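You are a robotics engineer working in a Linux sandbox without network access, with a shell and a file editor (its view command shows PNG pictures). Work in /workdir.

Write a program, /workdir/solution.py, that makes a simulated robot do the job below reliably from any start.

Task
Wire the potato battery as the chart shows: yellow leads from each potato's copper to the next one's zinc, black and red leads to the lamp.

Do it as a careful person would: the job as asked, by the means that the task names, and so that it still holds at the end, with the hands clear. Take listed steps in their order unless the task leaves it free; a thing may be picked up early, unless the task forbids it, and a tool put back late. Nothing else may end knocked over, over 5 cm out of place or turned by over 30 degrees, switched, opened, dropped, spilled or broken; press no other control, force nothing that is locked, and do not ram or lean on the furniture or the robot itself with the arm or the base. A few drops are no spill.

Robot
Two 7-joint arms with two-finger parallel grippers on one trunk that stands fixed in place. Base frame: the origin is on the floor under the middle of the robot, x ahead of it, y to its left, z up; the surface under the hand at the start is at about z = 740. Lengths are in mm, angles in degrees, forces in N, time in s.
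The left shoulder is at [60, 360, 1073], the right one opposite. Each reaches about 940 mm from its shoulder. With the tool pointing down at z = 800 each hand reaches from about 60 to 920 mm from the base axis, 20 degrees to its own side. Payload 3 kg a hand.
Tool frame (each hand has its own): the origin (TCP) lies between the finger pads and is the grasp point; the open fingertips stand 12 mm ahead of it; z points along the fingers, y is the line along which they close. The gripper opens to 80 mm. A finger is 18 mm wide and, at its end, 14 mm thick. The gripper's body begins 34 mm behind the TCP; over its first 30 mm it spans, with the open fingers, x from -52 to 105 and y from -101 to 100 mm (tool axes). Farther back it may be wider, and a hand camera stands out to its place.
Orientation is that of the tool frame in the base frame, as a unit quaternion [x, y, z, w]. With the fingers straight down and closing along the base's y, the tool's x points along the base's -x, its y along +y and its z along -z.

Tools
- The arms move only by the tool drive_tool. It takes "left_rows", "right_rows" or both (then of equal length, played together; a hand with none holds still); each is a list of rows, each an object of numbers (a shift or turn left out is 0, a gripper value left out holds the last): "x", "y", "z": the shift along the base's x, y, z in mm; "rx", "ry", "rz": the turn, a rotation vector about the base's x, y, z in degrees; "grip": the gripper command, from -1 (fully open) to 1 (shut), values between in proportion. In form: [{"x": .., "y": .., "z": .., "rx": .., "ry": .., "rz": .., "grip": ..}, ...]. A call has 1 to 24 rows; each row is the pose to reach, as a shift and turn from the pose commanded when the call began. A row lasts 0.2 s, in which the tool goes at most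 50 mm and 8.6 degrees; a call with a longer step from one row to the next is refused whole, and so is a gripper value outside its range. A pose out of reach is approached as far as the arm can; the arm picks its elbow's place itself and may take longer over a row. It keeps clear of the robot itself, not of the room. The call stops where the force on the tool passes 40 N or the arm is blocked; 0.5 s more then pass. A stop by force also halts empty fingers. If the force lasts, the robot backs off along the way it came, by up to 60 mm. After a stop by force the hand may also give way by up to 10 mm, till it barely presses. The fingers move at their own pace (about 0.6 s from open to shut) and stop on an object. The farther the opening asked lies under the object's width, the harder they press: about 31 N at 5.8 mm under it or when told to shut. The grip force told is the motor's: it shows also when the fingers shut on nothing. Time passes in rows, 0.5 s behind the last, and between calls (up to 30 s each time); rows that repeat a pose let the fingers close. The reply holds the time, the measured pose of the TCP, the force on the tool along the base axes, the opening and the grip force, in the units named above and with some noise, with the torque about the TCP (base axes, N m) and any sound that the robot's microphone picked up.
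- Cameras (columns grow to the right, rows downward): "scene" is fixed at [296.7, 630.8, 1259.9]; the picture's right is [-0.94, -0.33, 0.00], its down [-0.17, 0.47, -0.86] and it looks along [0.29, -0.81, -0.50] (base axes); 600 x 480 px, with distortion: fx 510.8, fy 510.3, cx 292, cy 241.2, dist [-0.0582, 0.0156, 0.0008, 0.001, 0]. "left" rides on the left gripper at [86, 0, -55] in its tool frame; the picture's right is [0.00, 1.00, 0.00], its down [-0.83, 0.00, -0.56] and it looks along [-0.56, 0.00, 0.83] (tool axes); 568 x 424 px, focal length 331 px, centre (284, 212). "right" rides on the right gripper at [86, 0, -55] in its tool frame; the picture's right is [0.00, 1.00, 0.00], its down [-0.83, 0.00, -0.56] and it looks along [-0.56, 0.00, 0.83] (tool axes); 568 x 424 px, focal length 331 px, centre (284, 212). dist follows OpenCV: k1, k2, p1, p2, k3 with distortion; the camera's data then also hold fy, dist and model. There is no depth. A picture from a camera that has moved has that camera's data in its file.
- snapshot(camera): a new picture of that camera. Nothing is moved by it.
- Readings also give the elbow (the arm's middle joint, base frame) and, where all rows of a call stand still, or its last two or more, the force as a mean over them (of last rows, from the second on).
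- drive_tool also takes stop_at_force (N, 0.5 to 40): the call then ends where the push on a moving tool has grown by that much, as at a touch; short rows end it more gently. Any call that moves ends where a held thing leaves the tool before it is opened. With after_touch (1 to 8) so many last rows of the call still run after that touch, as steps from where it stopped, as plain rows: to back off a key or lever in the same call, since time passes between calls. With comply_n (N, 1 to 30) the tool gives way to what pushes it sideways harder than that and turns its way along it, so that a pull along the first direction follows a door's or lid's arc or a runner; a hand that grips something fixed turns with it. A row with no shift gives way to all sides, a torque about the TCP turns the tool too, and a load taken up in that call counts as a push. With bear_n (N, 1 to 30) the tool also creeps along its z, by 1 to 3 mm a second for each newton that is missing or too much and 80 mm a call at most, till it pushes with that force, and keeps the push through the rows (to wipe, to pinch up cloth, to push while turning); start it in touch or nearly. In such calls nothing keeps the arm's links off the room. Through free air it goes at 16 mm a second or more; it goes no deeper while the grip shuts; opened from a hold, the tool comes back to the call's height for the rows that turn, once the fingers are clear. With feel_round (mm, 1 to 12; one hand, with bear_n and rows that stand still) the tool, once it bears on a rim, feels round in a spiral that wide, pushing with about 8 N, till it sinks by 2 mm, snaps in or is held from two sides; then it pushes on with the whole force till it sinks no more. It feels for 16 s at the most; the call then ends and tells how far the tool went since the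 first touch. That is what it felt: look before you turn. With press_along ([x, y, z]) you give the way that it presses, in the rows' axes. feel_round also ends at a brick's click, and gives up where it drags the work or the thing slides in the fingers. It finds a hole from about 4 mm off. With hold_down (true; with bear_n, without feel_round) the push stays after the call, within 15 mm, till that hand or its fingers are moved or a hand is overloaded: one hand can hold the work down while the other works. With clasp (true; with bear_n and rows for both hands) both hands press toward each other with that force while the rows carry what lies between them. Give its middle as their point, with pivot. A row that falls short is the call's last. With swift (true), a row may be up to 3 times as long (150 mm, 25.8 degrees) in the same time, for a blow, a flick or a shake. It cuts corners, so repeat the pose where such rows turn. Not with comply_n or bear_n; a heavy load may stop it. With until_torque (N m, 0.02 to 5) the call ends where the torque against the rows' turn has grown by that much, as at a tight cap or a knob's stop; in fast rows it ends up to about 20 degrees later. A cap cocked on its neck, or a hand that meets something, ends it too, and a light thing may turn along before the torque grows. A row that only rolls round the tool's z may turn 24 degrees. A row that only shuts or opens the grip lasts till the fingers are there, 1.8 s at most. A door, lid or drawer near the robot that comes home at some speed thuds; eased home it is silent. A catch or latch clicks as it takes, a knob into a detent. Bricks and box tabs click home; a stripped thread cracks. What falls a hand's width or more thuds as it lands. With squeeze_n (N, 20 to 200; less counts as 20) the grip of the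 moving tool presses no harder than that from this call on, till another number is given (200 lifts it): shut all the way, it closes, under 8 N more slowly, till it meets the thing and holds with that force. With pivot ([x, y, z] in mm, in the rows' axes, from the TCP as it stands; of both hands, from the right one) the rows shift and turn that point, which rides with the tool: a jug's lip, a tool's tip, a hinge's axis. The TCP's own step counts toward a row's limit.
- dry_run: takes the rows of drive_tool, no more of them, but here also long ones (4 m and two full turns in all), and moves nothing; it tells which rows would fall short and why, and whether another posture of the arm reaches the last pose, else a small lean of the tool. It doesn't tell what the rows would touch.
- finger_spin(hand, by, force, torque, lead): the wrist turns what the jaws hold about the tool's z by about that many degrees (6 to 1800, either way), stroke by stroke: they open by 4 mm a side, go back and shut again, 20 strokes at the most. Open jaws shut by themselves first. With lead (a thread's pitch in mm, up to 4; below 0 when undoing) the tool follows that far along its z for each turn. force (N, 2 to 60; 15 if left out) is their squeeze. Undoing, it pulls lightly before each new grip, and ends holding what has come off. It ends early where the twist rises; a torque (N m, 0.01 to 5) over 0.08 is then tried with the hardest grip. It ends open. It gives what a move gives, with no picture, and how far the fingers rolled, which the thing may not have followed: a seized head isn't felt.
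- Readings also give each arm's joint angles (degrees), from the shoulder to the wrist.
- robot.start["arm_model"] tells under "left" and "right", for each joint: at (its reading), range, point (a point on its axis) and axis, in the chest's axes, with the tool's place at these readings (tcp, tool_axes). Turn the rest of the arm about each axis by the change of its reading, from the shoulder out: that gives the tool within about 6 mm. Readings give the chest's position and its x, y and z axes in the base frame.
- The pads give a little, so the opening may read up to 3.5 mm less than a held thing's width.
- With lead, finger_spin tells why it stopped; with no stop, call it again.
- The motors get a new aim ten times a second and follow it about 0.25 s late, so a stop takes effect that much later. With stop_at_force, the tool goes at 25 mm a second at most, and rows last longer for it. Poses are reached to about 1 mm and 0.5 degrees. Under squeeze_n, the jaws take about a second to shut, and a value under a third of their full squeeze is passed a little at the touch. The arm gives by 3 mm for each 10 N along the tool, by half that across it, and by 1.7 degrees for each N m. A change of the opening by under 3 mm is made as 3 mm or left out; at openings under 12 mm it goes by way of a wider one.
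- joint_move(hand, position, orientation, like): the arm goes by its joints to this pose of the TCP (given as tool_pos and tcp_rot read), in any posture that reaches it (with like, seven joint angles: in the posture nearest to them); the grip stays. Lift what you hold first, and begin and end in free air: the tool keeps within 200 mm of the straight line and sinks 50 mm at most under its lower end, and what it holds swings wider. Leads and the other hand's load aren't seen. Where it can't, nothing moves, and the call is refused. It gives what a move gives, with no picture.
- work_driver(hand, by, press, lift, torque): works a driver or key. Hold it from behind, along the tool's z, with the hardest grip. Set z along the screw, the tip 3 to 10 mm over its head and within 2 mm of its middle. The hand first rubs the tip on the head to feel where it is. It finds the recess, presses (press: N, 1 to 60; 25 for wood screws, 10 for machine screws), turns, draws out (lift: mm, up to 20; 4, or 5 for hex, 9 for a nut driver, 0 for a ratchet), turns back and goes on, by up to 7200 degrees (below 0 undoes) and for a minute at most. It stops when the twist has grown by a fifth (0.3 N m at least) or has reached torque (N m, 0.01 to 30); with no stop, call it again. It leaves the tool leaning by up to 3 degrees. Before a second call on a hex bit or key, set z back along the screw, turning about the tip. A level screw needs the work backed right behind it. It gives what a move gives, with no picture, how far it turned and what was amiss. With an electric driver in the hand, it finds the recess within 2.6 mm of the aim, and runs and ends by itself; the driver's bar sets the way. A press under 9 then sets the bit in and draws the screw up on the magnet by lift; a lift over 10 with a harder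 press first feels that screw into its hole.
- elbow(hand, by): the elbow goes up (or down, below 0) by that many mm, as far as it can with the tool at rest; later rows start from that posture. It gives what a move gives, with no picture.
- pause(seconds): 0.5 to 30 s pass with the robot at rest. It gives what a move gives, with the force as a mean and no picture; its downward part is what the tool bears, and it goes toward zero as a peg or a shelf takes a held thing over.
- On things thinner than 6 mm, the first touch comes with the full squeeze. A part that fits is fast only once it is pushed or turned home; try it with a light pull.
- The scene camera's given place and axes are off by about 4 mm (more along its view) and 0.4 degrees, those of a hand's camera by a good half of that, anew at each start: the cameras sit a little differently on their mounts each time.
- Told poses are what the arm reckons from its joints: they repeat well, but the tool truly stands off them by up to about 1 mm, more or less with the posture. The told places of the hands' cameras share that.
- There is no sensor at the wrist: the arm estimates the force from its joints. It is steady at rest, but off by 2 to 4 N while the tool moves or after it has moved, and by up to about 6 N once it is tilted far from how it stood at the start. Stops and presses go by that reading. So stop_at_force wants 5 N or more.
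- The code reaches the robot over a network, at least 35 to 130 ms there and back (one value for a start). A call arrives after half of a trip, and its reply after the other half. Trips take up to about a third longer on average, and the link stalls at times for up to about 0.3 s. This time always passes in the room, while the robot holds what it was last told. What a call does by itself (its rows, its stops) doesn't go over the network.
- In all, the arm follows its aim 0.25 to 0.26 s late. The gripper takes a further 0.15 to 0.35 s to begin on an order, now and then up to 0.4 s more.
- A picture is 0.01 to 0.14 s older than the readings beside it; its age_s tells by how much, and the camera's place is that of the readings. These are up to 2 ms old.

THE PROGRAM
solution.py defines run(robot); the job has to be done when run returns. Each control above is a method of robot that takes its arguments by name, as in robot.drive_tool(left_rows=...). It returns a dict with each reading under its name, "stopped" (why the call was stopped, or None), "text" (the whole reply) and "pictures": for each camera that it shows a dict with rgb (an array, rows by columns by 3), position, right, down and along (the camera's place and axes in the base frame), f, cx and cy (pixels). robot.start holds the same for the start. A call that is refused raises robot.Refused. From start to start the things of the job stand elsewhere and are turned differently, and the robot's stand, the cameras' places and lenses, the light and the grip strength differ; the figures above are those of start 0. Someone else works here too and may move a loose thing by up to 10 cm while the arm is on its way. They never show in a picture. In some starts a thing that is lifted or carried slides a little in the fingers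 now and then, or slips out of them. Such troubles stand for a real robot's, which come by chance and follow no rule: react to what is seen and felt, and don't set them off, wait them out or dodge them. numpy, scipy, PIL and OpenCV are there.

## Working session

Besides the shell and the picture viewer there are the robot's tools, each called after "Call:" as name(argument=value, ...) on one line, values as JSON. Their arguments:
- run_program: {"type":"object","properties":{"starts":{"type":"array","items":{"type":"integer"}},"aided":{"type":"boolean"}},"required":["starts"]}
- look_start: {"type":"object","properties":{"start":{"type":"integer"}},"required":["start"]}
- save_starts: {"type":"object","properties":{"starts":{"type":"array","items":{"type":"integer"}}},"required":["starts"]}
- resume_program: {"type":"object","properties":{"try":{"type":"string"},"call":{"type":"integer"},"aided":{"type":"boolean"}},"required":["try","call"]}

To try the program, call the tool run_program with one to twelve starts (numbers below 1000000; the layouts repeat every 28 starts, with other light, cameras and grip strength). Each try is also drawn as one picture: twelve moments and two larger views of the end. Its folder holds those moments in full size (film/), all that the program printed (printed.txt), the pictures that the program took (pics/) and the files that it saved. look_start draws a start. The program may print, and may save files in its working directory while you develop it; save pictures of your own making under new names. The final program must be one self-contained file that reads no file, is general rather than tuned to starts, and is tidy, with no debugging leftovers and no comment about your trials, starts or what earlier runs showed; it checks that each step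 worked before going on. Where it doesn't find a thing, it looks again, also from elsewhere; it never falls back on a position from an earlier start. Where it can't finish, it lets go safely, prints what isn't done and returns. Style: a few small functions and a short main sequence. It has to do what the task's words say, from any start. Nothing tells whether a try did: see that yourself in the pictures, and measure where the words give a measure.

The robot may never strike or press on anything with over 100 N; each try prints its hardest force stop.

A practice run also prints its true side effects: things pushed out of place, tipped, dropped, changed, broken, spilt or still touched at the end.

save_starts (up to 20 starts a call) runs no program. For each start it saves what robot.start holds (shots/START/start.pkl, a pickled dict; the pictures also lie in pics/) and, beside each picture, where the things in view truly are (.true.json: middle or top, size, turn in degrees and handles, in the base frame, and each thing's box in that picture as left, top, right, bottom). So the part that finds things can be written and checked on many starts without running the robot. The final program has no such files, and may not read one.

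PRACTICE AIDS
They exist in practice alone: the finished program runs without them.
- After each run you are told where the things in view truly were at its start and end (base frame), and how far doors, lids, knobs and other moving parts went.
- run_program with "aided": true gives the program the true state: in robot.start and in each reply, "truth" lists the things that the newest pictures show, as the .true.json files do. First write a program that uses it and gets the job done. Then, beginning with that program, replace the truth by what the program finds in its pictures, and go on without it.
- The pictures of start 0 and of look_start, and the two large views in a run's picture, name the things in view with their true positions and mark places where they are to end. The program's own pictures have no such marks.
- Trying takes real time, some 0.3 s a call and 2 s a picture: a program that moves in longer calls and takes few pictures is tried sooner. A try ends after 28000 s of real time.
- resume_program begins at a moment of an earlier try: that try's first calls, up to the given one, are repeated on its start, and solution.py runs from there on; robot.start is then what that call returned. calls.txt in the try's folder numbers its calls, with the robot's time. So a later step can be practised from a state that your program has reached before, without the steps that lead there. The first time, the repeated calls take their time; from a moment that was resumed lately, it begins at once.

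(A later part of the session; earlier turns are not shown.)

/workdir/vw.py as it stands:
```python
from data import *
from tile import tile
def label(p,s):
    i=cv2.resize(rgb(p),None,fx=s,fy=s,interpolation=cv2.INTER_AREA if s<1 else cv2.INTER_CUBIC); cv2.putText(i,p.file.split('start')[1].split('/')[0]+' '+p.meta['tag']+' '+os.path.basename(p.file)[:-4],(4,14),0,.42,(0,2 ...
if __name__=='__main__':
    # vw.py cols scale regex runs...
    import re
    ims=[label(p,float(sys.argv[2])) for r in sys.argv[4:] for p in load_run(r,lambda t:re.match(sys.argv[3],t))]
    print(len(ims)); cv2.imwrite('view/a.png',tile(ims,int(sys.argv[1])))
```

Call:
run_program(starts=[198,201,202,204,208,210,212,213,215,217,218,219])

```text
start 198: the program ran to its end; ended at 2066 s after 1588 calls; force stops 1, the hardest at 40 N; side effects: none; picture: runs/036_start198/film.png
truly, at the start (base frame, mm): black lead middle [392.0, 58.0, 761.0]; black lamp plug middle [339.0, 124.0, 746.0], turned 167.0 degrees; zinc nail plug middle [384.0, -60.0, 746.0], turned -37.0 degrees; red lead middle [397.0, 257.0, 750.0]; red lamp plug middle [360.0, 295.0, 746.0], turned 144.0 degrees; copper strip plug middle [351.0, 194.0, 747.0], turned -116.0 degrees; yellow lead middle [628.0, 10.0, 765.0]; copper strip plug middle [636.0, -108.0, 746.0], turned -73.0 degrees; zinc nail plug middle [642.0, 104.0, 746.0], turned 123.0 degrees; yellow lead middle [342.0, -132.0, 757.0]; copper strip plug middle [315.0, -184.0, 746.0], turned -151.0 degrees; zinc nail plug middle [319.0, -10.0, 746.0], turned -145.0 degrees; yellow lead middle [441.0, -367.0, 753.0]; copper strip plug middle [405.0, -338.0, 746.0], turned -176.0 degrees; zinc nail plug middle [448.0, -337.0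, 746.0], turned 163.0 degrees; yellow lead middle [499.0, -361.0, 754.0]
truly, at the end (base frame, mm): black lead middle [481.0, 43.0, 809.0]; black lamp plug middle [460.0, 115.0, 799.0], turned -171.0 degrees; zinc nail plug middle [460.0, 46.0, 795.0], turned -172.0 degrees; red lead middle [521.0, 46.0, 808.0]; red lamp plug middle [550.0, 115.0, 799.0], turned -58.0 degrees; copper strip plug middle [550.0, 46.0, 795.0], turned -93.0 degrees; yellow lead middle [457.0, -46.0, 799.0]; copper strip plug middle [460.0, 6.0, 795.0], turned 93.0 degrees; zinc nail plug middle [460.0, -52.0, 795.0], turned -87.0 degrees; yellow lead middle [574.0, -165.0, 800.0]; copper strip plug middle [550.0, -150.0, 795.0], turned -93.0 degrees; zinc nail plug middle [550.0, -92.0, 796.0], turned -143.0 degrees; yellow lead middle [510.0, -152.0, 804.0]; copper strip plug middle [460.0, -190.0, 795.0], turned -93.0 degrees; zinc nail plug middle [550.0, -190.0, 795.0], turned -49.0 degrees; yellow lead middle [459.0, -78.0, 819.0]
END 14 2065.9

start 201: the program ran to its end; ended at 2677 s after 1976 calls; force stops 2, the hardest at 46 N; side effects: none; picture: runs/036_start201/film.png
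truly, at the start (base frame, mm): black lead middle [559.0, 84.0, 772.0]; black lamp plug middle [674.0, 25.0, 746.0], turned -38.0 degrees; zinc nail plug middle [405.0, 71.0, 746.0], turned 159.0 degrees; red lead middle [473.0, 80.0, 755.0]; red lamp plug middle [509.0, 121.0, 746.0], turned 108.0 degrees; copper strip plug middle [389.0, 25.0, 746.0], turned -128.0 degrees; yellow lead middle [685.0, 63.0, 749.0]; copper strip plug middle [687.0, 64.0, 746.0], turned -81.0 degrees; zinc nail plug middle [685.0, -67.0, 746.0], turned -150.0 degrees; yellow lead middle [755.0, -370.0, 755.0]; copper strip plug middle [768.0, -346.0, 746.0], turned 62.0 degrees; zinc nail plug middle [757.0, -390.0, 746.0], turned -45.0 degrees; yellow lead middle [387.0, -167.0, 755.0]; copper strip plug middle [400.0, -138.0, 746.0], turned 38.0 degrees; zinc nail plug middle [401.0, -184.0, 746.0], turned 18.0 degrees; yellow lead middle [564.0, -243.0, 764.0]
truly, at the end (base frame, mm): black lead middle [500.0, -14.0, 817.0]; black lamp plug middle [511.0, 65.0, 799.0], turned 120.0 degrees; zinc nail plug middle [510.0, -4.0, 795.0], turned -41.0 degrees; red lead middle [620.0, -9.0, 809.0]; red lamp plug middle [601.0, 65.0, 800.0], turned -61.0 degrees; copper strip plug middle [601.0, -4.0, 796.0], turned 90.0 degrees; yellow lead middle [540.0, -98.0, 803.0]; copper strip plug middle [510.0, -44.0, 795.0], turned -87.0 degrees; zinc nail plug middle [510.0, -102.0, 796.0], turned -20.0 degrees; yellow lead middle [578.0, -39.0, 796.0]; copper strip plug middle [600.0, -102.0, 795.0], turned 88.0 degrees; zinc nail plug middle [600.0, -44.0, 797.0], turned 62.0 degrees; yellow lead middle [576.0, -205.0, 798.0]; copper strip plug middle [510.0, -239.0, 795.0], turned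 90.0 degrees; zinc nail plug middle [600.0, -240.0, 796.0], turned 46.0 degrees; yellow lead middle [494.0, -116.0, 803.0]
167 s: no plug was seen hanging clear
278 s: the fingers met something
364 s: the fingers met something
1306 s: a move fell short (stopped in row 4 (left hand): the held thing left the tool; the commanded pose is now the measured one)
2327 s: no plug was seen hanging clear
END 14 2677.2

start 202: the program ran to its end; ended at 2197 s after 1647 calls; force stops 0; side effects: none; picture: runs/036_start202/film.png
truly, at the start (base frame, mm): black lead middle [466.0, 142.0, 745.0]; black lamp plug middle [442.0, 46.0, 746.0], turned -48.0 degrees; zinc nail plug middle [579.0, 119.0, 746.0], turned 49.0 degrees; red lead middle [467.0, -71.0, 743.0]; red lamp plug middle [442.0, -179.0, 746.0], turned -150.0 degrees; copper strip plug middle [480.0, 26.0, 746.0], turned -7.0 degrees; yellow lead middle [780.0, 117.0, 745.0]; copper strip plug middle [785.0, 121.0, 746.0], turned 66.0 degrees; zinc nail plug middle [821.0, 81.0, 746.0], turned -32.0 degrees; yellow lead middle [468.0, -438.0, 764.0]; copper strip plug middle [457.0, -361.0, 746.0], turned -45.0 degrees; zinc nail plug middle [461.0, -498.0, 746.0], turned 134.0 degrees; yellow lead middle [427.0, -362.0, 745.0]; copper strip plug middle [423.0, -241.0, 746.0], turned 145.0 degrees; zinc nail plug middle [437.0, -529.0, 746.0], turned -144.0 degrees; yellow lead middle [445.0, -322.0, 754.0]
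truly, at the end (base frame, mm): black lead middle [549.0, -118.0, 811.0]; black lamp plug middle [560.0, -35.0, 799.0], turned 81.0 degrees; zinc nail plug middle [560.0, -104.0, 795.0], turned 155.0 degrees; red lead middle [673.0, -23.0, 799.0]; red lamp plug middle [650.0, -35.0, 800.0], turned -152.0 degrees; copper strip plug middle [650.0, -104.0, 795.0], turned 89.0 degrees; yellow lead middle [640.0, -134.0, 799.0]; copper strip plug middle [650.0, -202.0, 795.0], turned -87.0 degrees; zinc nail plug middle [650.0, -144.0, 795.0], turned 141.0 degrees; yellow lead middle [579.0, -226.0, 813.0]; copper strip plug middle [566.0, -243.0, 795.0], turned -70.0 degrees; zinc nail plug middle [561.0, -300.0, 795.0], turned 154.0 degrees; yellow lead middle [643.0, -306.0, 812.0]; copper strip plug middle [561.0, -340.0, 795.0], turned -93.0 degrees; zinc nail plug middle [651.0, -340.0, 795.0], turned -147.0 degrees; yellow lead middle [667.0, -236.0, 807.0]
1868 s: the hand met something above the lead
END 14 2197.3

start 204: the program ran to its end; ended at 2793 s after 2061 calls; force stops 2, the hardest at 40 N; side effects: none; picture: runs/036_start204/film.png
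truly, at the start (base frame, mm): black lead middle [395.0, 111.0, 748.0]; black lamp plug middle [422.0, 191.0, 746.0], turned -2.0 degrees; zinc nail plug middle [400.0, 24.0, 746.0], turned -25.0 degrees; red lead middle [462.0, 199.0, 749.0]; red lamp plug middle [401.0, 134.0, 746.0], turned -163.0 degrees; copper strip plug middle [413.0, 234.0, 746.0], turned 84.0 degrees; yellow lead middle [427.0, 67.0, 750.0]; copper strip plug middle [432.0, -26.0, 746.0], turned -28.0 degrees; zinc nail plug middle [428.0, 58.0, 746.0], turned 81.0 degrees; yellow lead middle [365.0, -254.0, 745.0]; copper strip plug middle [406.0, -203.0, 746.0], turned -125.0 degrees; zinc nail plug middle [370.0, -267.0, 746.0], turned 51.0 degrees; yellow lead middle [524.0, -469.0, 754.0]; copper strip plug middle [461.0, -399.0, 746.0], turned -139.0 degrees; zinc nail plug middle [499.0, -400.0, 746.0], turned -157.0 degrees; yellow lead middle [373.0, -258.0, 751.0]
truly, at the end (base frame, mm): black lead middle [534.0, -13.0, 819.0]; black lamp plug middle [510.0, 65.0, 800.0], turned 98.0 degrees; zinc nail plug middle [510.0, -4.0, 796.0], turned -68.0 degrees; red lead middle [622.0, -18.0, 817.0]; red lamp plug middle [600.0, 65.0, 799.0], turned -141.0 degrees; copper strip plug middle [600.0, -4.0, 795.0], turned -90.0 degrees; yellow lead middle [529.0, -215.0, 797.0]; copper strip plug middle [510.0, -142.0, 796.0], turned 93.0 degrees; zinc nail plug middle [510.0, -200.0, 795.0], turned 96.0 degrees; yellow lead middle [605.0, -34.0, 814.0]; copper strip plug middle [600.0, -102.0, 795.0], turned -93.0 degrees; zinc nail plug middle [600.0, -44.0, 796.0], turned 106.0 degrees; yellow lead middle [561.0, -206.0, 801.0]; copper strip plug middle [510.0, -240.0, 795.0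], turned -93.0 degrees; zinc nail plug middle [600.0, -240.0, 795.0], turned -151.0 degrees; yellow lead middle [601.0, -131.0, 804.0]
140 s: the lead got caught or slipped as it was lifted
220 s: the fingers met something
302 s: the fingers met something
742 s: no plug was seen hanging clear
1711 s: no plug was seen hanging clear
2190 s: another lead fell off this one and must not get under the wiring
END 14 2793.4

start 208: the program ran to its end; ended at 2500 s after 1926 calls; force stops 0; side effects: none; picture: runs/036_start208/film.png
truly, at the start (base frame, mm): black lead middle [526.0, 274.0, 746.0]; black lamp plug middle [654.0, 252.0, 746.0], turned -34.0 degrees; zinc nail plug middle [347.0, 283.0, 746.0], turned -108.0 degrees; red lead middle [459.0, 312.0, 751.0]; red lamp plug middle [426.0, 269.0, 746.0], turned 56.0 degrees; copper strip plug middle [472.0, 279.0, 746.0], turned -76.0 degrees; yellow lead middle [594.0, 138.0, 752.0]; copper strip plug middle [579.0, 190.0, 746.0], turned 3.0 degrees; zinc nail plug middle [596.0, 0.0, 746.0], turned -15.0 degrees; yellow lead middle [582.0, -132.0, 760.0]; copper strip plug middle [579.0, -139.0, 746.0], turned 174.0 degrees; zinc nail plug middle [580.0, -50.0, 746.0], turned -131.0 degrees; yellow lead middle [391.0, -358.0, 755.0]; copper strip plug middle [355.0, -351.0, 746.0], turned 180.0 degrees; zinc nail plug middle [392.0, -349.0, 746.0], turned 152.0 degrees; yellow lead middle [310.0, -299.0, 759.0]
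truly, at the end (base frame, mm): black lead middle [397.0, 41.0, 798.0]; black lamp plug middle [409.0, 115.0, 799.0], turned 6.0 degrees; zinc nail plug middle [409.0, 46.0, 795.0], turned -17.0 degrees; red lead middle [526.0, 37.0, 800.0]; red lamp plug middle [499.0, 116.0, 799.0], turned 148.0 degrees; copper strip plug middle [500.0, 47.0, 796.0], turned 88.0 degrees; yellow lead middle [424.0, -216.0, 820.0]; copper strip plug middle [410.0, -190.0, 795.0], turned 89.0 degrees; zinc nail plug middle [500.0, -189.0, 796.0], turned -10.0 degrees; yellow lead middle [405.0, -148.0, 801.0]; copper strip plug middle [410.0, -92.0, 795.0], turned -87.0 degrees; zinc nail plug middle [410.0, -150.0, 795.0], turned 25.0 degrees; yellow lead middle [489.0, 27.0, 803.0]; copper strip plug middle [499.0, -51.0, 795.0], turned 93.0 degrees; zinc nail plug middle [499.0, 7.0, 796.0], turned 167.0 degrees; yellow lead middle [487.0, -161.0, 806.0]
1307 s: no plug was seen hanging clear
1735 s: the lead got caught or slipped as it was lifted
END 14 2500.3

start 210: the program ran to its end; ended at 2268 s after 1690 calls; force stops 0; side effects: none; picture: runs/036_start210/film.png
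truly, at the start (base frame, mm): black lead middle [332.0, 288.0, 743.0]; black lamp plug middle [289.0, 241.0, 746.0], turned -74.0 degrees; zinc nail plug middle [388.0, 271.0, 746.0], turned -108.0 degrees; red lead middle [353.0, 210.0, 761.0]; red lamp plug middle [307.0, 82.0, 746.0], turned -35.0 degrees; copper strip plug middle [318.0, 309.0, 747.0], turned 73.0 degrees; yellow lead middle [456.0, 162.0, 769.0]; copper strip plug middle [302.0, 203.0, 748.0], turned 151.0 degrees; zinc nail plug middle [591.0, 108.0, 748.0], turned -7.0 degrees; yellow lead middle [359.0, -355.0, 768.0]; copper strip plug middle [283.0, -375.0, 746.0], turned -131.0 degrees; zinc nail plug middle [353.0, -290.0, 775.0], turned -94.0 degrees; yellow lead middle [311.0, -143.0, 754.0]; copper strip plug middle [301.0, -165.0, 746.0], turned 47.0 degrees; zinc nail plug middle [324.0, -53.0, 746.0], turned -47.0 degrees; yellow lead middle [405.0, -306.0, 759.0]
truly, at the end (base frame, mm): black lead middle [420.0, 136.0, 811.0]; black lamp plug middle [410.0, 115.0, 800.0], turned -61.0 degrees; zinc nail plug middle [410.0, 46.0, 795.0], turned 167.0 degrees; red lead middle [476.0, 55.0, 803.0]; red lamp plug middle [500.0, 115.0, 799.0], turned 72.0 degrees; copper strip plug middle [500.0, 46.0, 795.0], turned 91.0 degrees; yellow lead middle [512.0, -74.0, 798.0]; copper strip plug middle [500.0, -52.0, 795.0], turned -89.0 degrees; zinc nail plug middle [500.0, 6.0, 795.0], turned -47.0 degrees; yellow lead middle [409.0, -63.0, 802.0]; copper strip plug middle [410.0, 6.0, 795.0], turned 93.0 degrees; zinc nail plug middle [410.0, -52.0, 796.0], turned -83.0 degrees; yellow lead middle [535.0, -151.0, 805.0]; copper strip plug middle [500.0, -150.0, 795.0], turned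 -87.0 degrees; zinc nail plug middle [500.0, -92.0, 795.0], turned 52.0 degrees; yellow lead middle [444.0, -160.0, 805.0]
162 s: another lead hangs on this one
1680 s: a move fell short (out of reach)
END 14 2268.0

start 212: the program ran to its end; ended at 3433 s after 2667 calls; force stops 0; side effects: none; picture: runs/036_start212/film.png
truly, at the start (base frame, mm): black lead middle [353.0, -26.0, 764.0]; black lamp plug middle [333.0, 28.0, 746.0], turned 10.0 degrees; zinc nail plug middle [314.0, -104.0, 747.0], turned -124.0 degrees; red lead middle [606.0, 177.0, 745.0]; red lamp plug middle [620.0, 204.0, 746.0], turned 82.0 degrees; copper strip plug middle [610.0, 171.0, 749.0], turned 132.0 degrees; yellow lead middle [513.0, 175.0, 745.0]; copper strip plug middle [496.0, 168.0, 746.0], turned -42.0 degrees; zinc nail plug middle [534.0, 170.0, 746.0], turned 127.0 degrees; yellow lead middle [319.0, -262.0, 752.0]; copper strip plug middle [279.0, -351.0, 746.0], turned 96.0 degrees; zinc nail plug middle [261.0, -309.0, 746.0], turned 170.0 degrees; yellow lead middle [326.0, -285.0, 758.0]; copper strip plug middle [327.0, -256.0, 746.0], turned -55.0 degrees; zinc nail plug middle [260.0, -231.0, 746.0], turned -107.0 degrees; yellow lead middle [483.0, -358.0, 760.0]
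truly, at the end (base frame, mm): black lead middle [352.0, -25.0, 764.0]; black lamp plug middle [333.0, 28.0, 746.0], turned 10.0 degrees; zinc nail plug middle [314.0, -102.0, 747.0], turned -112.0 degrees; red lead middle [396.0, 153.0, 778.0]; red lamp plug middle [386.0, 165.0, 747.0], turned 165.0 degrees; copper strip plug middle [360.0, 186.0, 747.0], turned 101.0 degrees; yellow lead middle [472.0, -158.0, 799.0]; copper strip plug middle [500.0, -250.0, 795.0], turned -87.0 degrees; zinc nail plug middle [453.0, -115.0, 806.0], turned 0.0 degrees; yellow lead middle [504.0, -156.0, 817.0]; copper strip plug middle [499.0, -154.0, 800.0], turned -51.0 degrees; zinc nail plug middle [500.0, -94.0, 796.0], turned -11.0 degrees; yellow lead middle [410.0, -275.0, 807.0]; copper strip plug middle [410.0, -192.0, 796.0], turned -91.0 degrees; zinc nail plug middle [410.0, -250.0, 795.0], turned 134.0 degrees; yellow lead middle [463.0, -256.0, 795.0]
198 s: no plug was seen hanging clear
408 s: no plug was seen hanging clear
618 s: no plug was seen hanging clear
1975 s: a move fell short (stopped in row 4 (left hand): the held thing left the tool; the commanded pose is now the measured one)
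2075 s: a plug did not go home
2151 s: the free end got caught or slipped as it was lifted
2236 s: the hand met something above the lead
2529 s: no way was found to take hold of a lead
2587 s: no way was found to take hold of a lead
2641 s: no way was found to take hold of a lead
2695 s: no way was found to take hold of a lead
2750 s: no way was found to take hold of a lead
2806 s: no way was found to take hold of a lead
2863 s: no way was found to take hold of a lead
2918 s: no way was found to take hold of a lead
2971 s: no way was found to take hold of a lead
3027 s: no way was found to take hold of a lead
3079 s: no way was found to take hold of a lead
3135 s: no way was found to take hold of a lead
3189 s: no way was found to take hold of a lead
3243 s: no way was found to take hold of a lead
3297 s: no way was found to take hold of a lead
3354 s: no way was found to take hold of a lead
3407 s: no way was found to take hold of a lead
Not done: the yellow lead between 4Cu and 5Zn
Not done: the yellow lead between 5Cu and 6Zn
Not done: the black lead between 1Zn and black socket
Not done: the red lead between 6Cu and red socket
END 8 3433.2

start 213: the program ran to its end; ended at 3038 s after 2128 calls; force stops 2, the hardest at 40 N; side effects: pb cell3 tipped; pb lead red01 a on the floor; pb lead red01 b on the floor; picture: runs/036_start213/film.png
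truly, at the start (base frame, mm): black lead middle [376.0, 171.0, 742.0]; black lamp plug middle [407.0, 103.0, 746.0], turned -48.0 degrees; zinc nail plug middle [382.0, 189.0, 746.0], turned -175.0 degrees; red lead middle [361.0, 125.0, 743.0]; red lamp plug middle [386.0, -20.0, 746.0], turned -131.0 degrees; copper strip plug middle [398.0, 229.0, 746.0], turned 103.0 degrees; yellow lead middle [504.0, 146.0, 745.0]; copper strip plug middle [401.0, 63.0, 746.0], turned -88.0 degrees; zinc nail plug middle [559.0, 176.0, 746.0], turned 94.0 degrees; yellow lead middle [445.0, -385.0, 755.0]; copper strip plug middle [446.0, -405.0, 746.0], turned -106.0 degrees; zinc nail plug middle [469.0, -361.0, 746.0], turned 0.0 degrees; yellow lead middle [533.0, -291.0, 768.0]; copper strip plug middle [613.0, -252.0, 746.0], turned 87.0 degrees; zinc nail plug middle [450.0, -252.0, 746.0], turned -93.0 degrees; yellow lead middle [541.0, -195.0, 765.0]
truly, at the end (base frame, mm): black lead middle [381.0, 165.0, 743.0]; black lamp plug middle [406.0, 114.0, 747.0], turned -63.0 degrees; zinc nail plug middle [377.0, 181.0, 747.0], turned 172.0 degrees; copper strip plug middle [336.0, 135.0, 7.0], turned -82.0 degrees; yellow lead middle [462.0, -56.0, 775.0]; copper strip plug middle [498.0, -47.0, 768.0], turned 8.0 degrees; zinc nail plug middle [492.0, 44.0, 794.0], turned 49.0 degrees; yellow lead middle [445.0, -385.0, 755.0]; copper strip plug middle [446.0, -405.0, 746.0], turned -106.0 degrees; zinc nail plug middle [469.0, -361.0, 746.0], turned 0.0 degrees; yellow lead middle [425.0, 49.0, 802.0]; copper strip plug middle [510.0, 6.0, 795.0], turned 87.0 degrees; zinc nail plug middle [367.0, 59.0, 776.0], turned -30.0 degrees; yellow lead middle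 [367.0, 34.0, 776.0]; copper strip plug middle [370.0, 20.0, 780.0], turned -84.0 degrees; zinc nail plug middle [406.0, 9.0, 775.0], turned 105.0 degrees
137 s: the fingers met something
235 s: the lead got caught or slipped as it was lifted
594 s: the hand met something above the lead
997 s: the free end has to be laid down afresh
1088 s: the hand met something above the lead
1202 s: no plug was seen dangling clear
1241 s: a move fell short (out of reach)
1324 s: the free end has to be laid down afresh
1444 s: no plug was seen dangling clear
1565 s: the free end has to be laid down afresh
1686 s: no plug was seen dangling clear
1802 s: the free end has to be laid down afresh
1913 s: the free end has to be laid down afresh
1999 s: the hand met something above the lead
2094 s: the free end has to be laid down afresh
2206 s: the free end has to be laid down afresh
2328 s: no plug was seen dangling clear
2428 s: the hand met something above the lead
2528 s: the free end has to be laid down afresh
2623 s: the hand met something above the lead
2723 s: the free end has to be laid down afresh
2819 s: the hand met something above the lead
2865 s: no way was found to take hold of a lead
2947 s: the hand met something above the lead
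3022 s: the hand met something above the lead
Not done: the yellow lead between 1Cu and 2Zn
Not done: the yellow lead between 2Cu and 3Zn
Not done: the yellow lead between 3Cu and 4Zn
Not done: the yellow lead between 4Cu and 5Zn
Not done: the yellow lead between 5Cu and 6Zn
Not done: the black lead between 1Zn and black socket
Not done: the red lead between 6Cu and red socket
END 1 3038.4

start 215: the program ran to its end; ended at 2451 s after 1800 calls; force stops 0; side effects: none; picture: runs/036_start215/film.png
truly, at the start (base frame, mm): black lead middle [375.0, 14.0, 756.0]; black lamp plug middle [335.0, 131.0, 746.0], turned 54.0 degrees; zinc nail plug middle [307.0, -88.0, 746.0], turned 165.0 degrees; red lead middle [347.0, 11.0, 754.0]; red lamp plug middle [360.0, -8.0, 748.0], turned -158.0 degrees; copper strip plug middle [332.0, -21.0, 748.0], turned 53.0 degrees; yellow lead middle [414.0, 228.0, 752.0]; zinc nail plug middle [369.0, 201.0, 746.0], turned -150.0 degrees; yellow lead middle [357.0, -260.0, 770.0]; copper strip plug middle [353.0, -222.0, 746.0], turned -155.0 degrees; zinc nail plug middle [334.0, -357.0, 746.0], turned 174.0 degrees; yellow lead middle [677.0, -203.0, 747.0]; copper strip plug middle [633.0, -29.0, 746.0], turned -153.0 degrees; zinc nail plug middle [722.0, -310.0, 746.0], turned 56.0 degrees; yellow lead middle [603.0, -288.0, 764.0]; copper strip plug middle [561.0, -245.0, 746.0], turned 55.0 degrees
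truly, at the end (base frame, mm): black lead middle [470.0, 39.0, 820.0]; black lamp plug middle [460.0, 115.0, 799.0], turned 62.0 degrees; zinc nail plug middle [460.0, 46.0, 796.0], turned 9.0 degrees; red lead middle [526.0, 36.0, 821.0]; red lamp plug middle [550.0, 115.0, 799.0], turned -29.0 degrees; copper strip plug middle [550.0, 46.0, 795.0], turned -90.0 degrees; yellow lead middle [575.0, -72.0, 813.0]; copper strip plug middle [550.0, -52.0, 795.0], turned -93.0 degrees; zinc nail plug middle [550.0, 6.0, 795.0], turned -70.0 degrees; yellow lead middle [542.0, -159.0, 811.0]; copper strip plug middle [460.0, -190.0, 795.0], turned -93.0 degrees; zinc nail plug middle [550.0, -190.0, 795.0], turned -120.0 degrees; yellow lead middle [444.0, -80.0, 807.0]; copper strip plug middle [460.0, 6.0, 795.0], turned 87.0 degrees; zinc nail plug middle [460.0, -52.0, 795.0], turned -31.0 degrees; yellow lead middle [441.0, -152.0, 809.0]
489 s: the plug has slid too far in the fingers
2083 s: another lead fell off this one and must not get under the wiring
END 14 2450.6

start 217: the program ran to its end; ended at 2491 s after 1875 calls; force stops 0; side effects: none; picture: runs/036_start217/film.png
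truly, at the start (base frame, mm): black lead middle [525.0, 298.0, 751.0]; black lamp plug middle [494.0, 267.0, 746.0], turned -151.0 degrees; zinc nail plug middle [538.0, 274.0, 746.0], turned -83.0 degrees; red lead middle [500.0, 213.0, 759.0]; red lamp plug middle [427.0, 228.0, 746.0], turned -148.0 degrees; copper strip plug middle [452.0, 154.0, 746.0], turned -109.0 degrees; yellow lead middle [657.0, 299.0, 744.0]; copper strip plug middle [651.0, 266.0, 746.0], turned -2.0 degrees; zinc nail plug middle [699.0, 275.0, 746.0], turned -76.0 degrees; yellow lead middle [705.0, -302.0, 761.0]; copper strip plug middle [666.0, -252.0, 746.0], turned 71.0 degrees; zinc nail plug middle [795.0, -361.0, 746.0], turned 156.0 degrees; yellow lead middle [519.0, -369.0, 754.0]; copper strip plug middle [499.0, -344.0, 746.0], turned 97.0 degrees; zinc nail plug middle [544.0, -337.0, 746.0], turned -166.0 degrees; yellow lead middle [711.0, -246.0, 768.0]
truly, at the end (base frame, mm): black lead middle [527.0, 52.0, 795.0]; black lamp plug middle [560.0, 115.0, 800.0], turned -123.0 degrees; zinc nail plug middle [560.0, 46.0, 795.0], turned 19.0 degrees; red lead middle [689.0, 57.0, 809.0]; red lamp plug middle [650.0, 115.0, 799.0], turned -106.0 degrees; copper strip plug middle [650.0, 46.0, 796.0], turned 92.0 degrees; yellow lead middle [682.0, -75.0, 805.0]; copper strip plug middle [650.0, -150.0, 795.0], turned -93.0 degrees; zinc nail plug middle [650.0, -92.0, 795.0], turned 114.0 degrees; yellow lead middle [540.0, 16.0, 804.0]; copper strip plug middle [560.0, 6.0, 797.0], turned -90.0 degrees; zinc nail plug middle [560.0, -52.0, 795.0], turned -140.0 degrees; yellow lead middle [580.0, -143.0, 811.0]; copper strip plug middle [560.0, -190.0, 795.0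], turned -92.0 degrees; zinc nail plug middle [650.0, -190.0, 795.0], turned -151.0 degrees; yellow lead middle [583.0, -83.0, 803.0]
1266 s: the hand met something above the lead
1698 s: another lead fell off this one and must not get under the wiring
2140 s: another lead fell off this one and must not get under the wiring
END 14 2491.0

start 218: the program ran to its end; ended at 2655 s after 1876 calls; force stops 4, the hardest at 66 N; side effects: none; picture: runs/036_start218/film.png
truly, at the start (base frame, mm): black lead middle [557.0, 247.0, 750.0]; black lamp plug middle [575.0, 297.0, 746.0], turned 97.0 degrees; zinc nail plug middle [664.0, 256.0, 746.0], turned 44.0 degrees; red lead middle [362.0, 185.0, 747.0]; red lamp plug middle [327.0, 116.0, 746.0], turned -146.0 degrees; copper strip plug middle [315.0, 204.0, 746.0], turned 106.0 degrees; yellow lead middle [382.0, 91.0, 760.0]; copper strip plug middle [336.0, 18.0, 746.0], turned -78.0 degrees; zinc nail plug middle [373.0, 91.0, 746.0], turned -171.0 degrees; yellow lead middle [354.0, -173.0, 755.0]; copper strip plug middle [354.0, -147.0, 746.0], turned 14.0 degrees; zinc nail plug middle [354.0, -199.0, 746.0], turned -61.0 degrees; yellow lead middle [464.0, -289.0, 748.0]; copper strip plug middle [628.0, -279.0, 755.0], turned -99.0 degrees; zinc nail plug middle [376.0, -302.0, 746.0], turned -112.0 degrees; yellow lead middle [525.0, -248.0, 763.0]
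truly, at the end (base frame, mm): black lead middle [437.0, 10.0, 811.0]; black lamp plug middle [450.0, 80.0, 799.0], turned -114.0 degrees; zinc nail plug middle [451.0, 11.0, 795.0], turned 164.0 degrees; red lead middle [558.0, 6.0, 821.0]; red lamp plug middle [540.0, 82.0, 799.0], turned -59.0 degrees; copper strip plug middle [541.0, 13.0, 796.0], turned -89.0 degrees; yellow lead middle [566.0, -202.0, 815.0]; copper strip plug middle [544.0, -184.0, 795.0], turned -86.0 degrees; zinc nail plug middle [543.0, -126.0, 795.0], turned -138.0 degrees; yellow lead middle [452.0, -203.0, 801.0]; copper strip plug middle [453.0, -127.0, 795.0], turned 94.0 degrees; zinc nail plug middle [454.0, -185.0, 795.0], turned -97.0 degrees; yellow lead middle [431.0, -108.0, 799.0]; copper strip plug middle [452.0, -29.0, 795.0], turned 92.0 degrees; zinc nail plug middle [453.0, -87.0, 795.0], turned -144.0 degrees; yellow lead middle [534.0, -104.0, 816.0]
145 s: the fingers met something
285 s: a move fell short (out of reach)
782 s: no plug was seen hanging clear
2328 s: the fingers met something
END 14 2654.7

start 219: the program ran to its end; ended at 2167 s after 1849 calls; force stops 1, the hardest at 40 N; side effects: none; picture: runs/036_start219/film.png
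truly, at the start (base frame, mm): black lead middle [331.0, 118.0, 759.0]; black lamp plug middle [321.0, 187.0, 746.0], turned 133.0 degrees; zinc nail plug middle [309.0, 41.0, 746.0], turned -69.0 degrees; red lead middle [293.0, -65.0, 745.0]; red lamp plug middle [322.0, -90.0, 746.0], turned -30.0 degrees; copper strip plug middle [280.0, -83.0, 749.0], turned 59.0 degrees; yellow lead middle [602.0, 105.0, 754.0]; copper strip plug middle [578.0, 61.0, 746.0], turned -133.0 degrees; zinc nail plug middle [616.0, 119.0, 746.0], turned 101.0 degrees; yellow lead middle [304.0, -337.0, 755.0]; copper strip plug middle [309.0, -318.0, 746.0], turned -91.0 degrees; zinc nail plug middle [304.0, -348.0, 746.0], turned 67.0 degrees; yellow lead middle [322.0, -157.0, 767.0]; copper strip plug middle [309.0, -232.0, 746.0], turned -95.0 degrees; zinc nail plug middle [264.0, -137.0, 746.0], turned -171.0 degrees; yellow lead middle [452.0, -460.0, 755.0]
truly, at the end (base frame, mm): black lead middle [331.0, 118.0, 759.0]; black lamp plug middle [321.0, 187.0, 746.0], turned 133.0 degrees; zinc nail plug middle [309.0, 41.0, 746.0], turned -69.0 degrees; red lead middle [293.0, -65.0, 745.0]; red lamp plug middle [322.0, -90.0, 746.0], turned -30.0 degrees; copper strip plug middle [280.0, -83.0, 749.0], turned 59.0 degrees; yellow lead middle [431.0, -168.0, 804.0]; copper strip plug middle [410.0, -94.0, 795.0], turned 89.0 degrees; zinc nail plug middle [410.0, -152.0, 795.0], turned 26.0 degrees; yellow lead middle [304.0, -337.0, 755.0]; copper strip plug middle [309.0, -318.0, 746.0], turned -91.0 degrees; zinc nail plug middle [304.0, -348.0, 746.0], turned 67.0 degrees; yellow lead middle [325.0, -155.0, 767.0]; copper strip plug middle [309.0, -232.0,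 747.0], turned -95.0 degrees; zinc nail plug middle [264.0, -137.0, 747.0], turned -172.0 degrees; yellow lead middle [450.0, -233.0, 810.0]
705 s: the fingers met something
1010 s: no way was found to take hold of a lead
1065 s: no way was found to take hold of a lead
1114 s: no way was found to take hold of a lead
1166 s: no way was found to take hold of a lead
1216 s: no way was found to take hold of a lead
1266 s: no way was found to take hold of a lead
1315 s: no way was found to take hold of a lead
1365 s: no way was found to take hold of a lead
1418 s: no way was found to take hold of a lead
1470 s: no way was found to take hold of a lead
1521 s: no way was found to take hold of a lead
1573 s: no way was found to take hold of a lead
1626 s: no way was found to take hold of a lead
1678 s: no way was found to take hold of a lead
1729 s: no way was found to take hold of a lead
1781 s: no way was found to take hold of a lead
1832 s: no way was found to take hold of a lead
1883 s: no way was found to take hold of a lead
1935 s: no way was found to take hold of a lead
1990 s: no way was found to take hold of a lead
2044 s: no way was found to take hold of a lead
2095 s: no way was found to take hold of a lead
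2146 s: no way was found to take hold of a lead
Not done: the yellow lead between 2Cu and 3Zn
Not done: the yellow lead between 4Cu and 5Zn
Not done: the yellow lead between 5Cu and 6Zn
Not done: the black lead between 1Zn and black socket
Not done: the red lead between 6Cu and red socket
END 5 2167.3
```

```bash
cd /workdir && cat sm.py && python sm.py 036 219 | cut -c1-220 | head -70
```

```text
import sys,glob,re
# sm.py run-prefix [starts]: compact summary of notes
for r in sorted(glob.glob('runs/%s_start*'%sys.argv[1]),key=lambda r:int(r.split('start')[1])):
    if sys.argv[2:] and r.split('start')[1] not in sys.argv[2:]: continue
    out=[];felt=0;blind=0
    try: lines=open(r+'/notes.txt').read().split('\n')
    except FileNotFoundError: continue
    for l in lines:
        w=l.split()
        if len(w)<3: continue
        k=w[2]
        if k=='GRASP': out.append('\n %s%s %s%s %s%s'%(w[0],w[1],w[3][0],w[4][0].upper(),re.search(r"\] (\S+) \[",l).group(1)[:3].replace('Non',''),l[l.rindex('['):l.rindex(']')+1]))
        elif k in('felt','miss'): felt+=1
        elif k=='sight' and w[3]=='None': blind+=1
        elif k=='push' and w[3]=='False': out.append('ns')
        elif k=='SEATED': out.append(w[3]+('(%dm)'%felt if felt else '')); felt=blind=0
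        elif k=='STOP':
            if 'reach' not in l and 'touch' not in l and 'grown' not in l: out.append('[F]' if 'changed' in l else '[STOP %s]'%' '.join(w[7:])[:40])
        elif k=='SETBACK':
            s=' '.join(w[3:]); s='reach' if 'out of reach' in s else s.replace('the ','').replace('a ','')[:28]; out.append('[%s %s]'%(w[1],s)); felt=blind=0
        elif k.isupper(): out.append('[%s %s]'%(w[1],' '.join(w[2:])[:40]))
        elif k in('recatch','regrip'): out.append(k+w[1])
    t=' '.join(out); t=re.sub(r'(\[#\d+ no way was found to take hol\] ?){2,}','[no way xN] ',t).replace('free plug has to be laid dow','relay').replace('SOUND heard: ','')
    print(r.split('/')[1],t)
036_start219 
 97#53 yL cop[127 229 -41] 2Zn 1Cu 
 374#109 yR [91 -204 -6] ns 2Cu 3Zn 
 671#168 yR [-100 46 -20] [F] [STOP (right hand): the force on the tool pass] [#169 fingers met something] 
 750#192 yR [10 -246 -13] 4Zn 3Cu [#248 GONE 3Zn] [no way xN] [#756 END 5]
```

```bash
cd /workdir && cat vi.py && cat devlib.py
```

```text
from vw import *
# vi.py run cols scale i j a-b ...   (look indices as in notes.txt)
idx=[k for a in sys.argv[4:] for k in (range(int(a.split('-')[0]),int(a.split('-')[1])+1) if '-' in a else [int(a)])]
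ims=[]
for p in load_run('runs/'+sys.argv[1],idx=set(idx)):
    i=cv2.resize(rgb(p),None,fx=float(sys.argv[3]),fy=float(sys.argv[3]),interpolation=cv2.INTER_AREA); cv2.putText(i,'#%d %s %d'%(p.meta['i'],p.hand,p.meta['t']),(4,14),0,.45,(0,255,0),1); ims.append(i)
cv2.imwrite('view/a.png',tile(ims,int(sys.argv[2])))
import glob,pickle,sys,time
for _f in sorted(glob.glob('/workdir/src/*.py')): exec(compile(open(_f).read(),_f,'exec'))
np.set_printoptions(precision=2,suppress=True,linewidth=170)
class _R:
    def __init__(s,r,start): s.__dict__['r']=r; s.__dict__['start']=start
    def __getattr__(s,k): return getattr(s.r,k)
def resumed(robot):
    S=pickle.load(open('/workdir/shots/0/start.pkl','rb'))
    rig=Rig(_R(robot,S)); rig.wait(.5); rig.aim={h:rig.pose(h) for h in HANDS}; return rig
def rep(rig,h,tag=''):
    o=rig.state; note(rig,tag,h,'t',o['t'],(o['stopped'] or '')[:40],o[h+'_tool_pos'],'F',o[h+'_contact_force'],'w',o[h+'_grip_width'],[l[:150] for l in o['text'].split('\n') if 'sound' in l or 'felt' in l or 'heard' in l or 'short' in l])
def truth(rig,cam,name='plug'):
    return [t for t in rig.robot.snapshot(camera=cam).get('truth',[]) if name in t['name']]
def record(rig):
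    """logs each picture's meta data (and truth) in order"""
    log=[]; rig.tag='ready'; rig.truth=None
    def look(hand):
        o=rig.robot.snapshot(camera=hand); d=o['pictures'][hand]
        log.append(dict(hand=hand,width=rig.width(hand),corr=rig.correction[hand],tint=rig.tint[hand],truth=o.get('truth'),tag=rig.tag,mark=rig.__dict__.pop('mark',None),t=rig.state['t'],poses={h:rig.pose(h) for h in HANDS}))
        rig.truth=o.get('truth'); rig.nlook=len(log)-1
        with open('looks.pkl','ab') as f: pickle.dump(log[-1],f)
        log[-1]=None
        return Picture(d,hand,rig.pose(hand),rig.width(hand),rig.correction[hand],rig.tint[hand])
    rig.look=look
def save_state(rig,sc): pickle.dump((rig.correction,rig.tint,sc.board.middle,sc.board.R,{k:v for k,v in sc.__dict__.items() if k not in("board","point","local")}),open("state.pkl","wb"))
def load_state(run,rig=None):
    c,t,m,R,d=pickle.load(open(run+"/state.pkl","rb")); sc=Scenery.__new__(Scenery); sc.__dict__.update(d); sc.board=Board(m,rotvec(R)[2]); sc.point,sc.local=sc.board.point,sc.board.local
    if 'without_board' not in d: sc.without_board=np.where((np.abs(sc.x)<102)&(sc.y>-159)&(sc.y<222),sc.table,sc.heights).astype(np.float32)
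    if rig: rig.correction,rig.tint=c,t
    return sc
def _fmt(v):
    if isinstance(v,np.ndarray): return '['+' '.join(_fmt(x) for x in v)+']'
    if isinstance(v,(float,np.floating)): return ('%.2f'%v if abs(v)<1.5 else '%.1f'%v).rstrip('0').rstrip('.')
    return str(v)
def note(rig,*a):
    with open('notes.txt','a') as f: print('%4.0f'%rig.state['t'],'#%d'%getattr(rig,'nlook',0),*[_fmt(v) for v in a],file=f)
    if a[0] in ('END',): print(*a,rig.state['t'])
def true_error(rig,plug,R=np.eye(3)):
    T=[t for t in (rig.truth or []) if 'plug' in t['name'] and np.linalg.norm(t['centre']-plug.middle)<30]
    if not T: return ''
    t=min(T,key=lambda t:np.linalg.norm(t['centre']-plug.middle)); s=''
    if plug.kind=='copper' and t['tilt']<12: s=' yaw %d/%d'%(np.degrees(np.arctan2(plug.strip[1],plug.strip[0]))%180,t['yaw']%180)
    return 'err'+_fmt(((plug.at(5.5)-t['centre'])@R).round(1))+' tilt %d/%d'%(angle(plug.axis,-Z),t['tilt'])+s
def peek(rig,hand,what,holder=None):
    rig.mark=(what,holder or hand); rig.look(hand)
import os
def log_reply(rig):
    o=rig.state; t=o['text']
    if o['stopped'] or 'out of reach' in t: note(rig,'STOP',(o['stopped'] or 'reach '+t.split('as the arm can:')[-1].split('(')[-1])[:70],*[rig.force(h) for h in HANDS])
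    for l in t.split('\n'):
        if 'heard' in l and l.strip()!='heard: snap': note(rig,'SOUND',l[:50])
def save_job(job):
    with open('jobs.pkl','ab') as f: pickle.dump((job.rig.state['t'],{k:v for k,v in job.__dict__.items() if k in('filled','home','failures','anchor','free_end','other_plugs','other_cords','unwired')}),f)
def load_job(run,rig,t):
    job=Job(rig,load_state(run,rig)); f=open(run+'/jobs.pkl','rb')
    try:
        while True:
            u,d=pickle.load(f)
            if u<=t+.5: job.__dict__.update(d)
    except EOFError: return job
```

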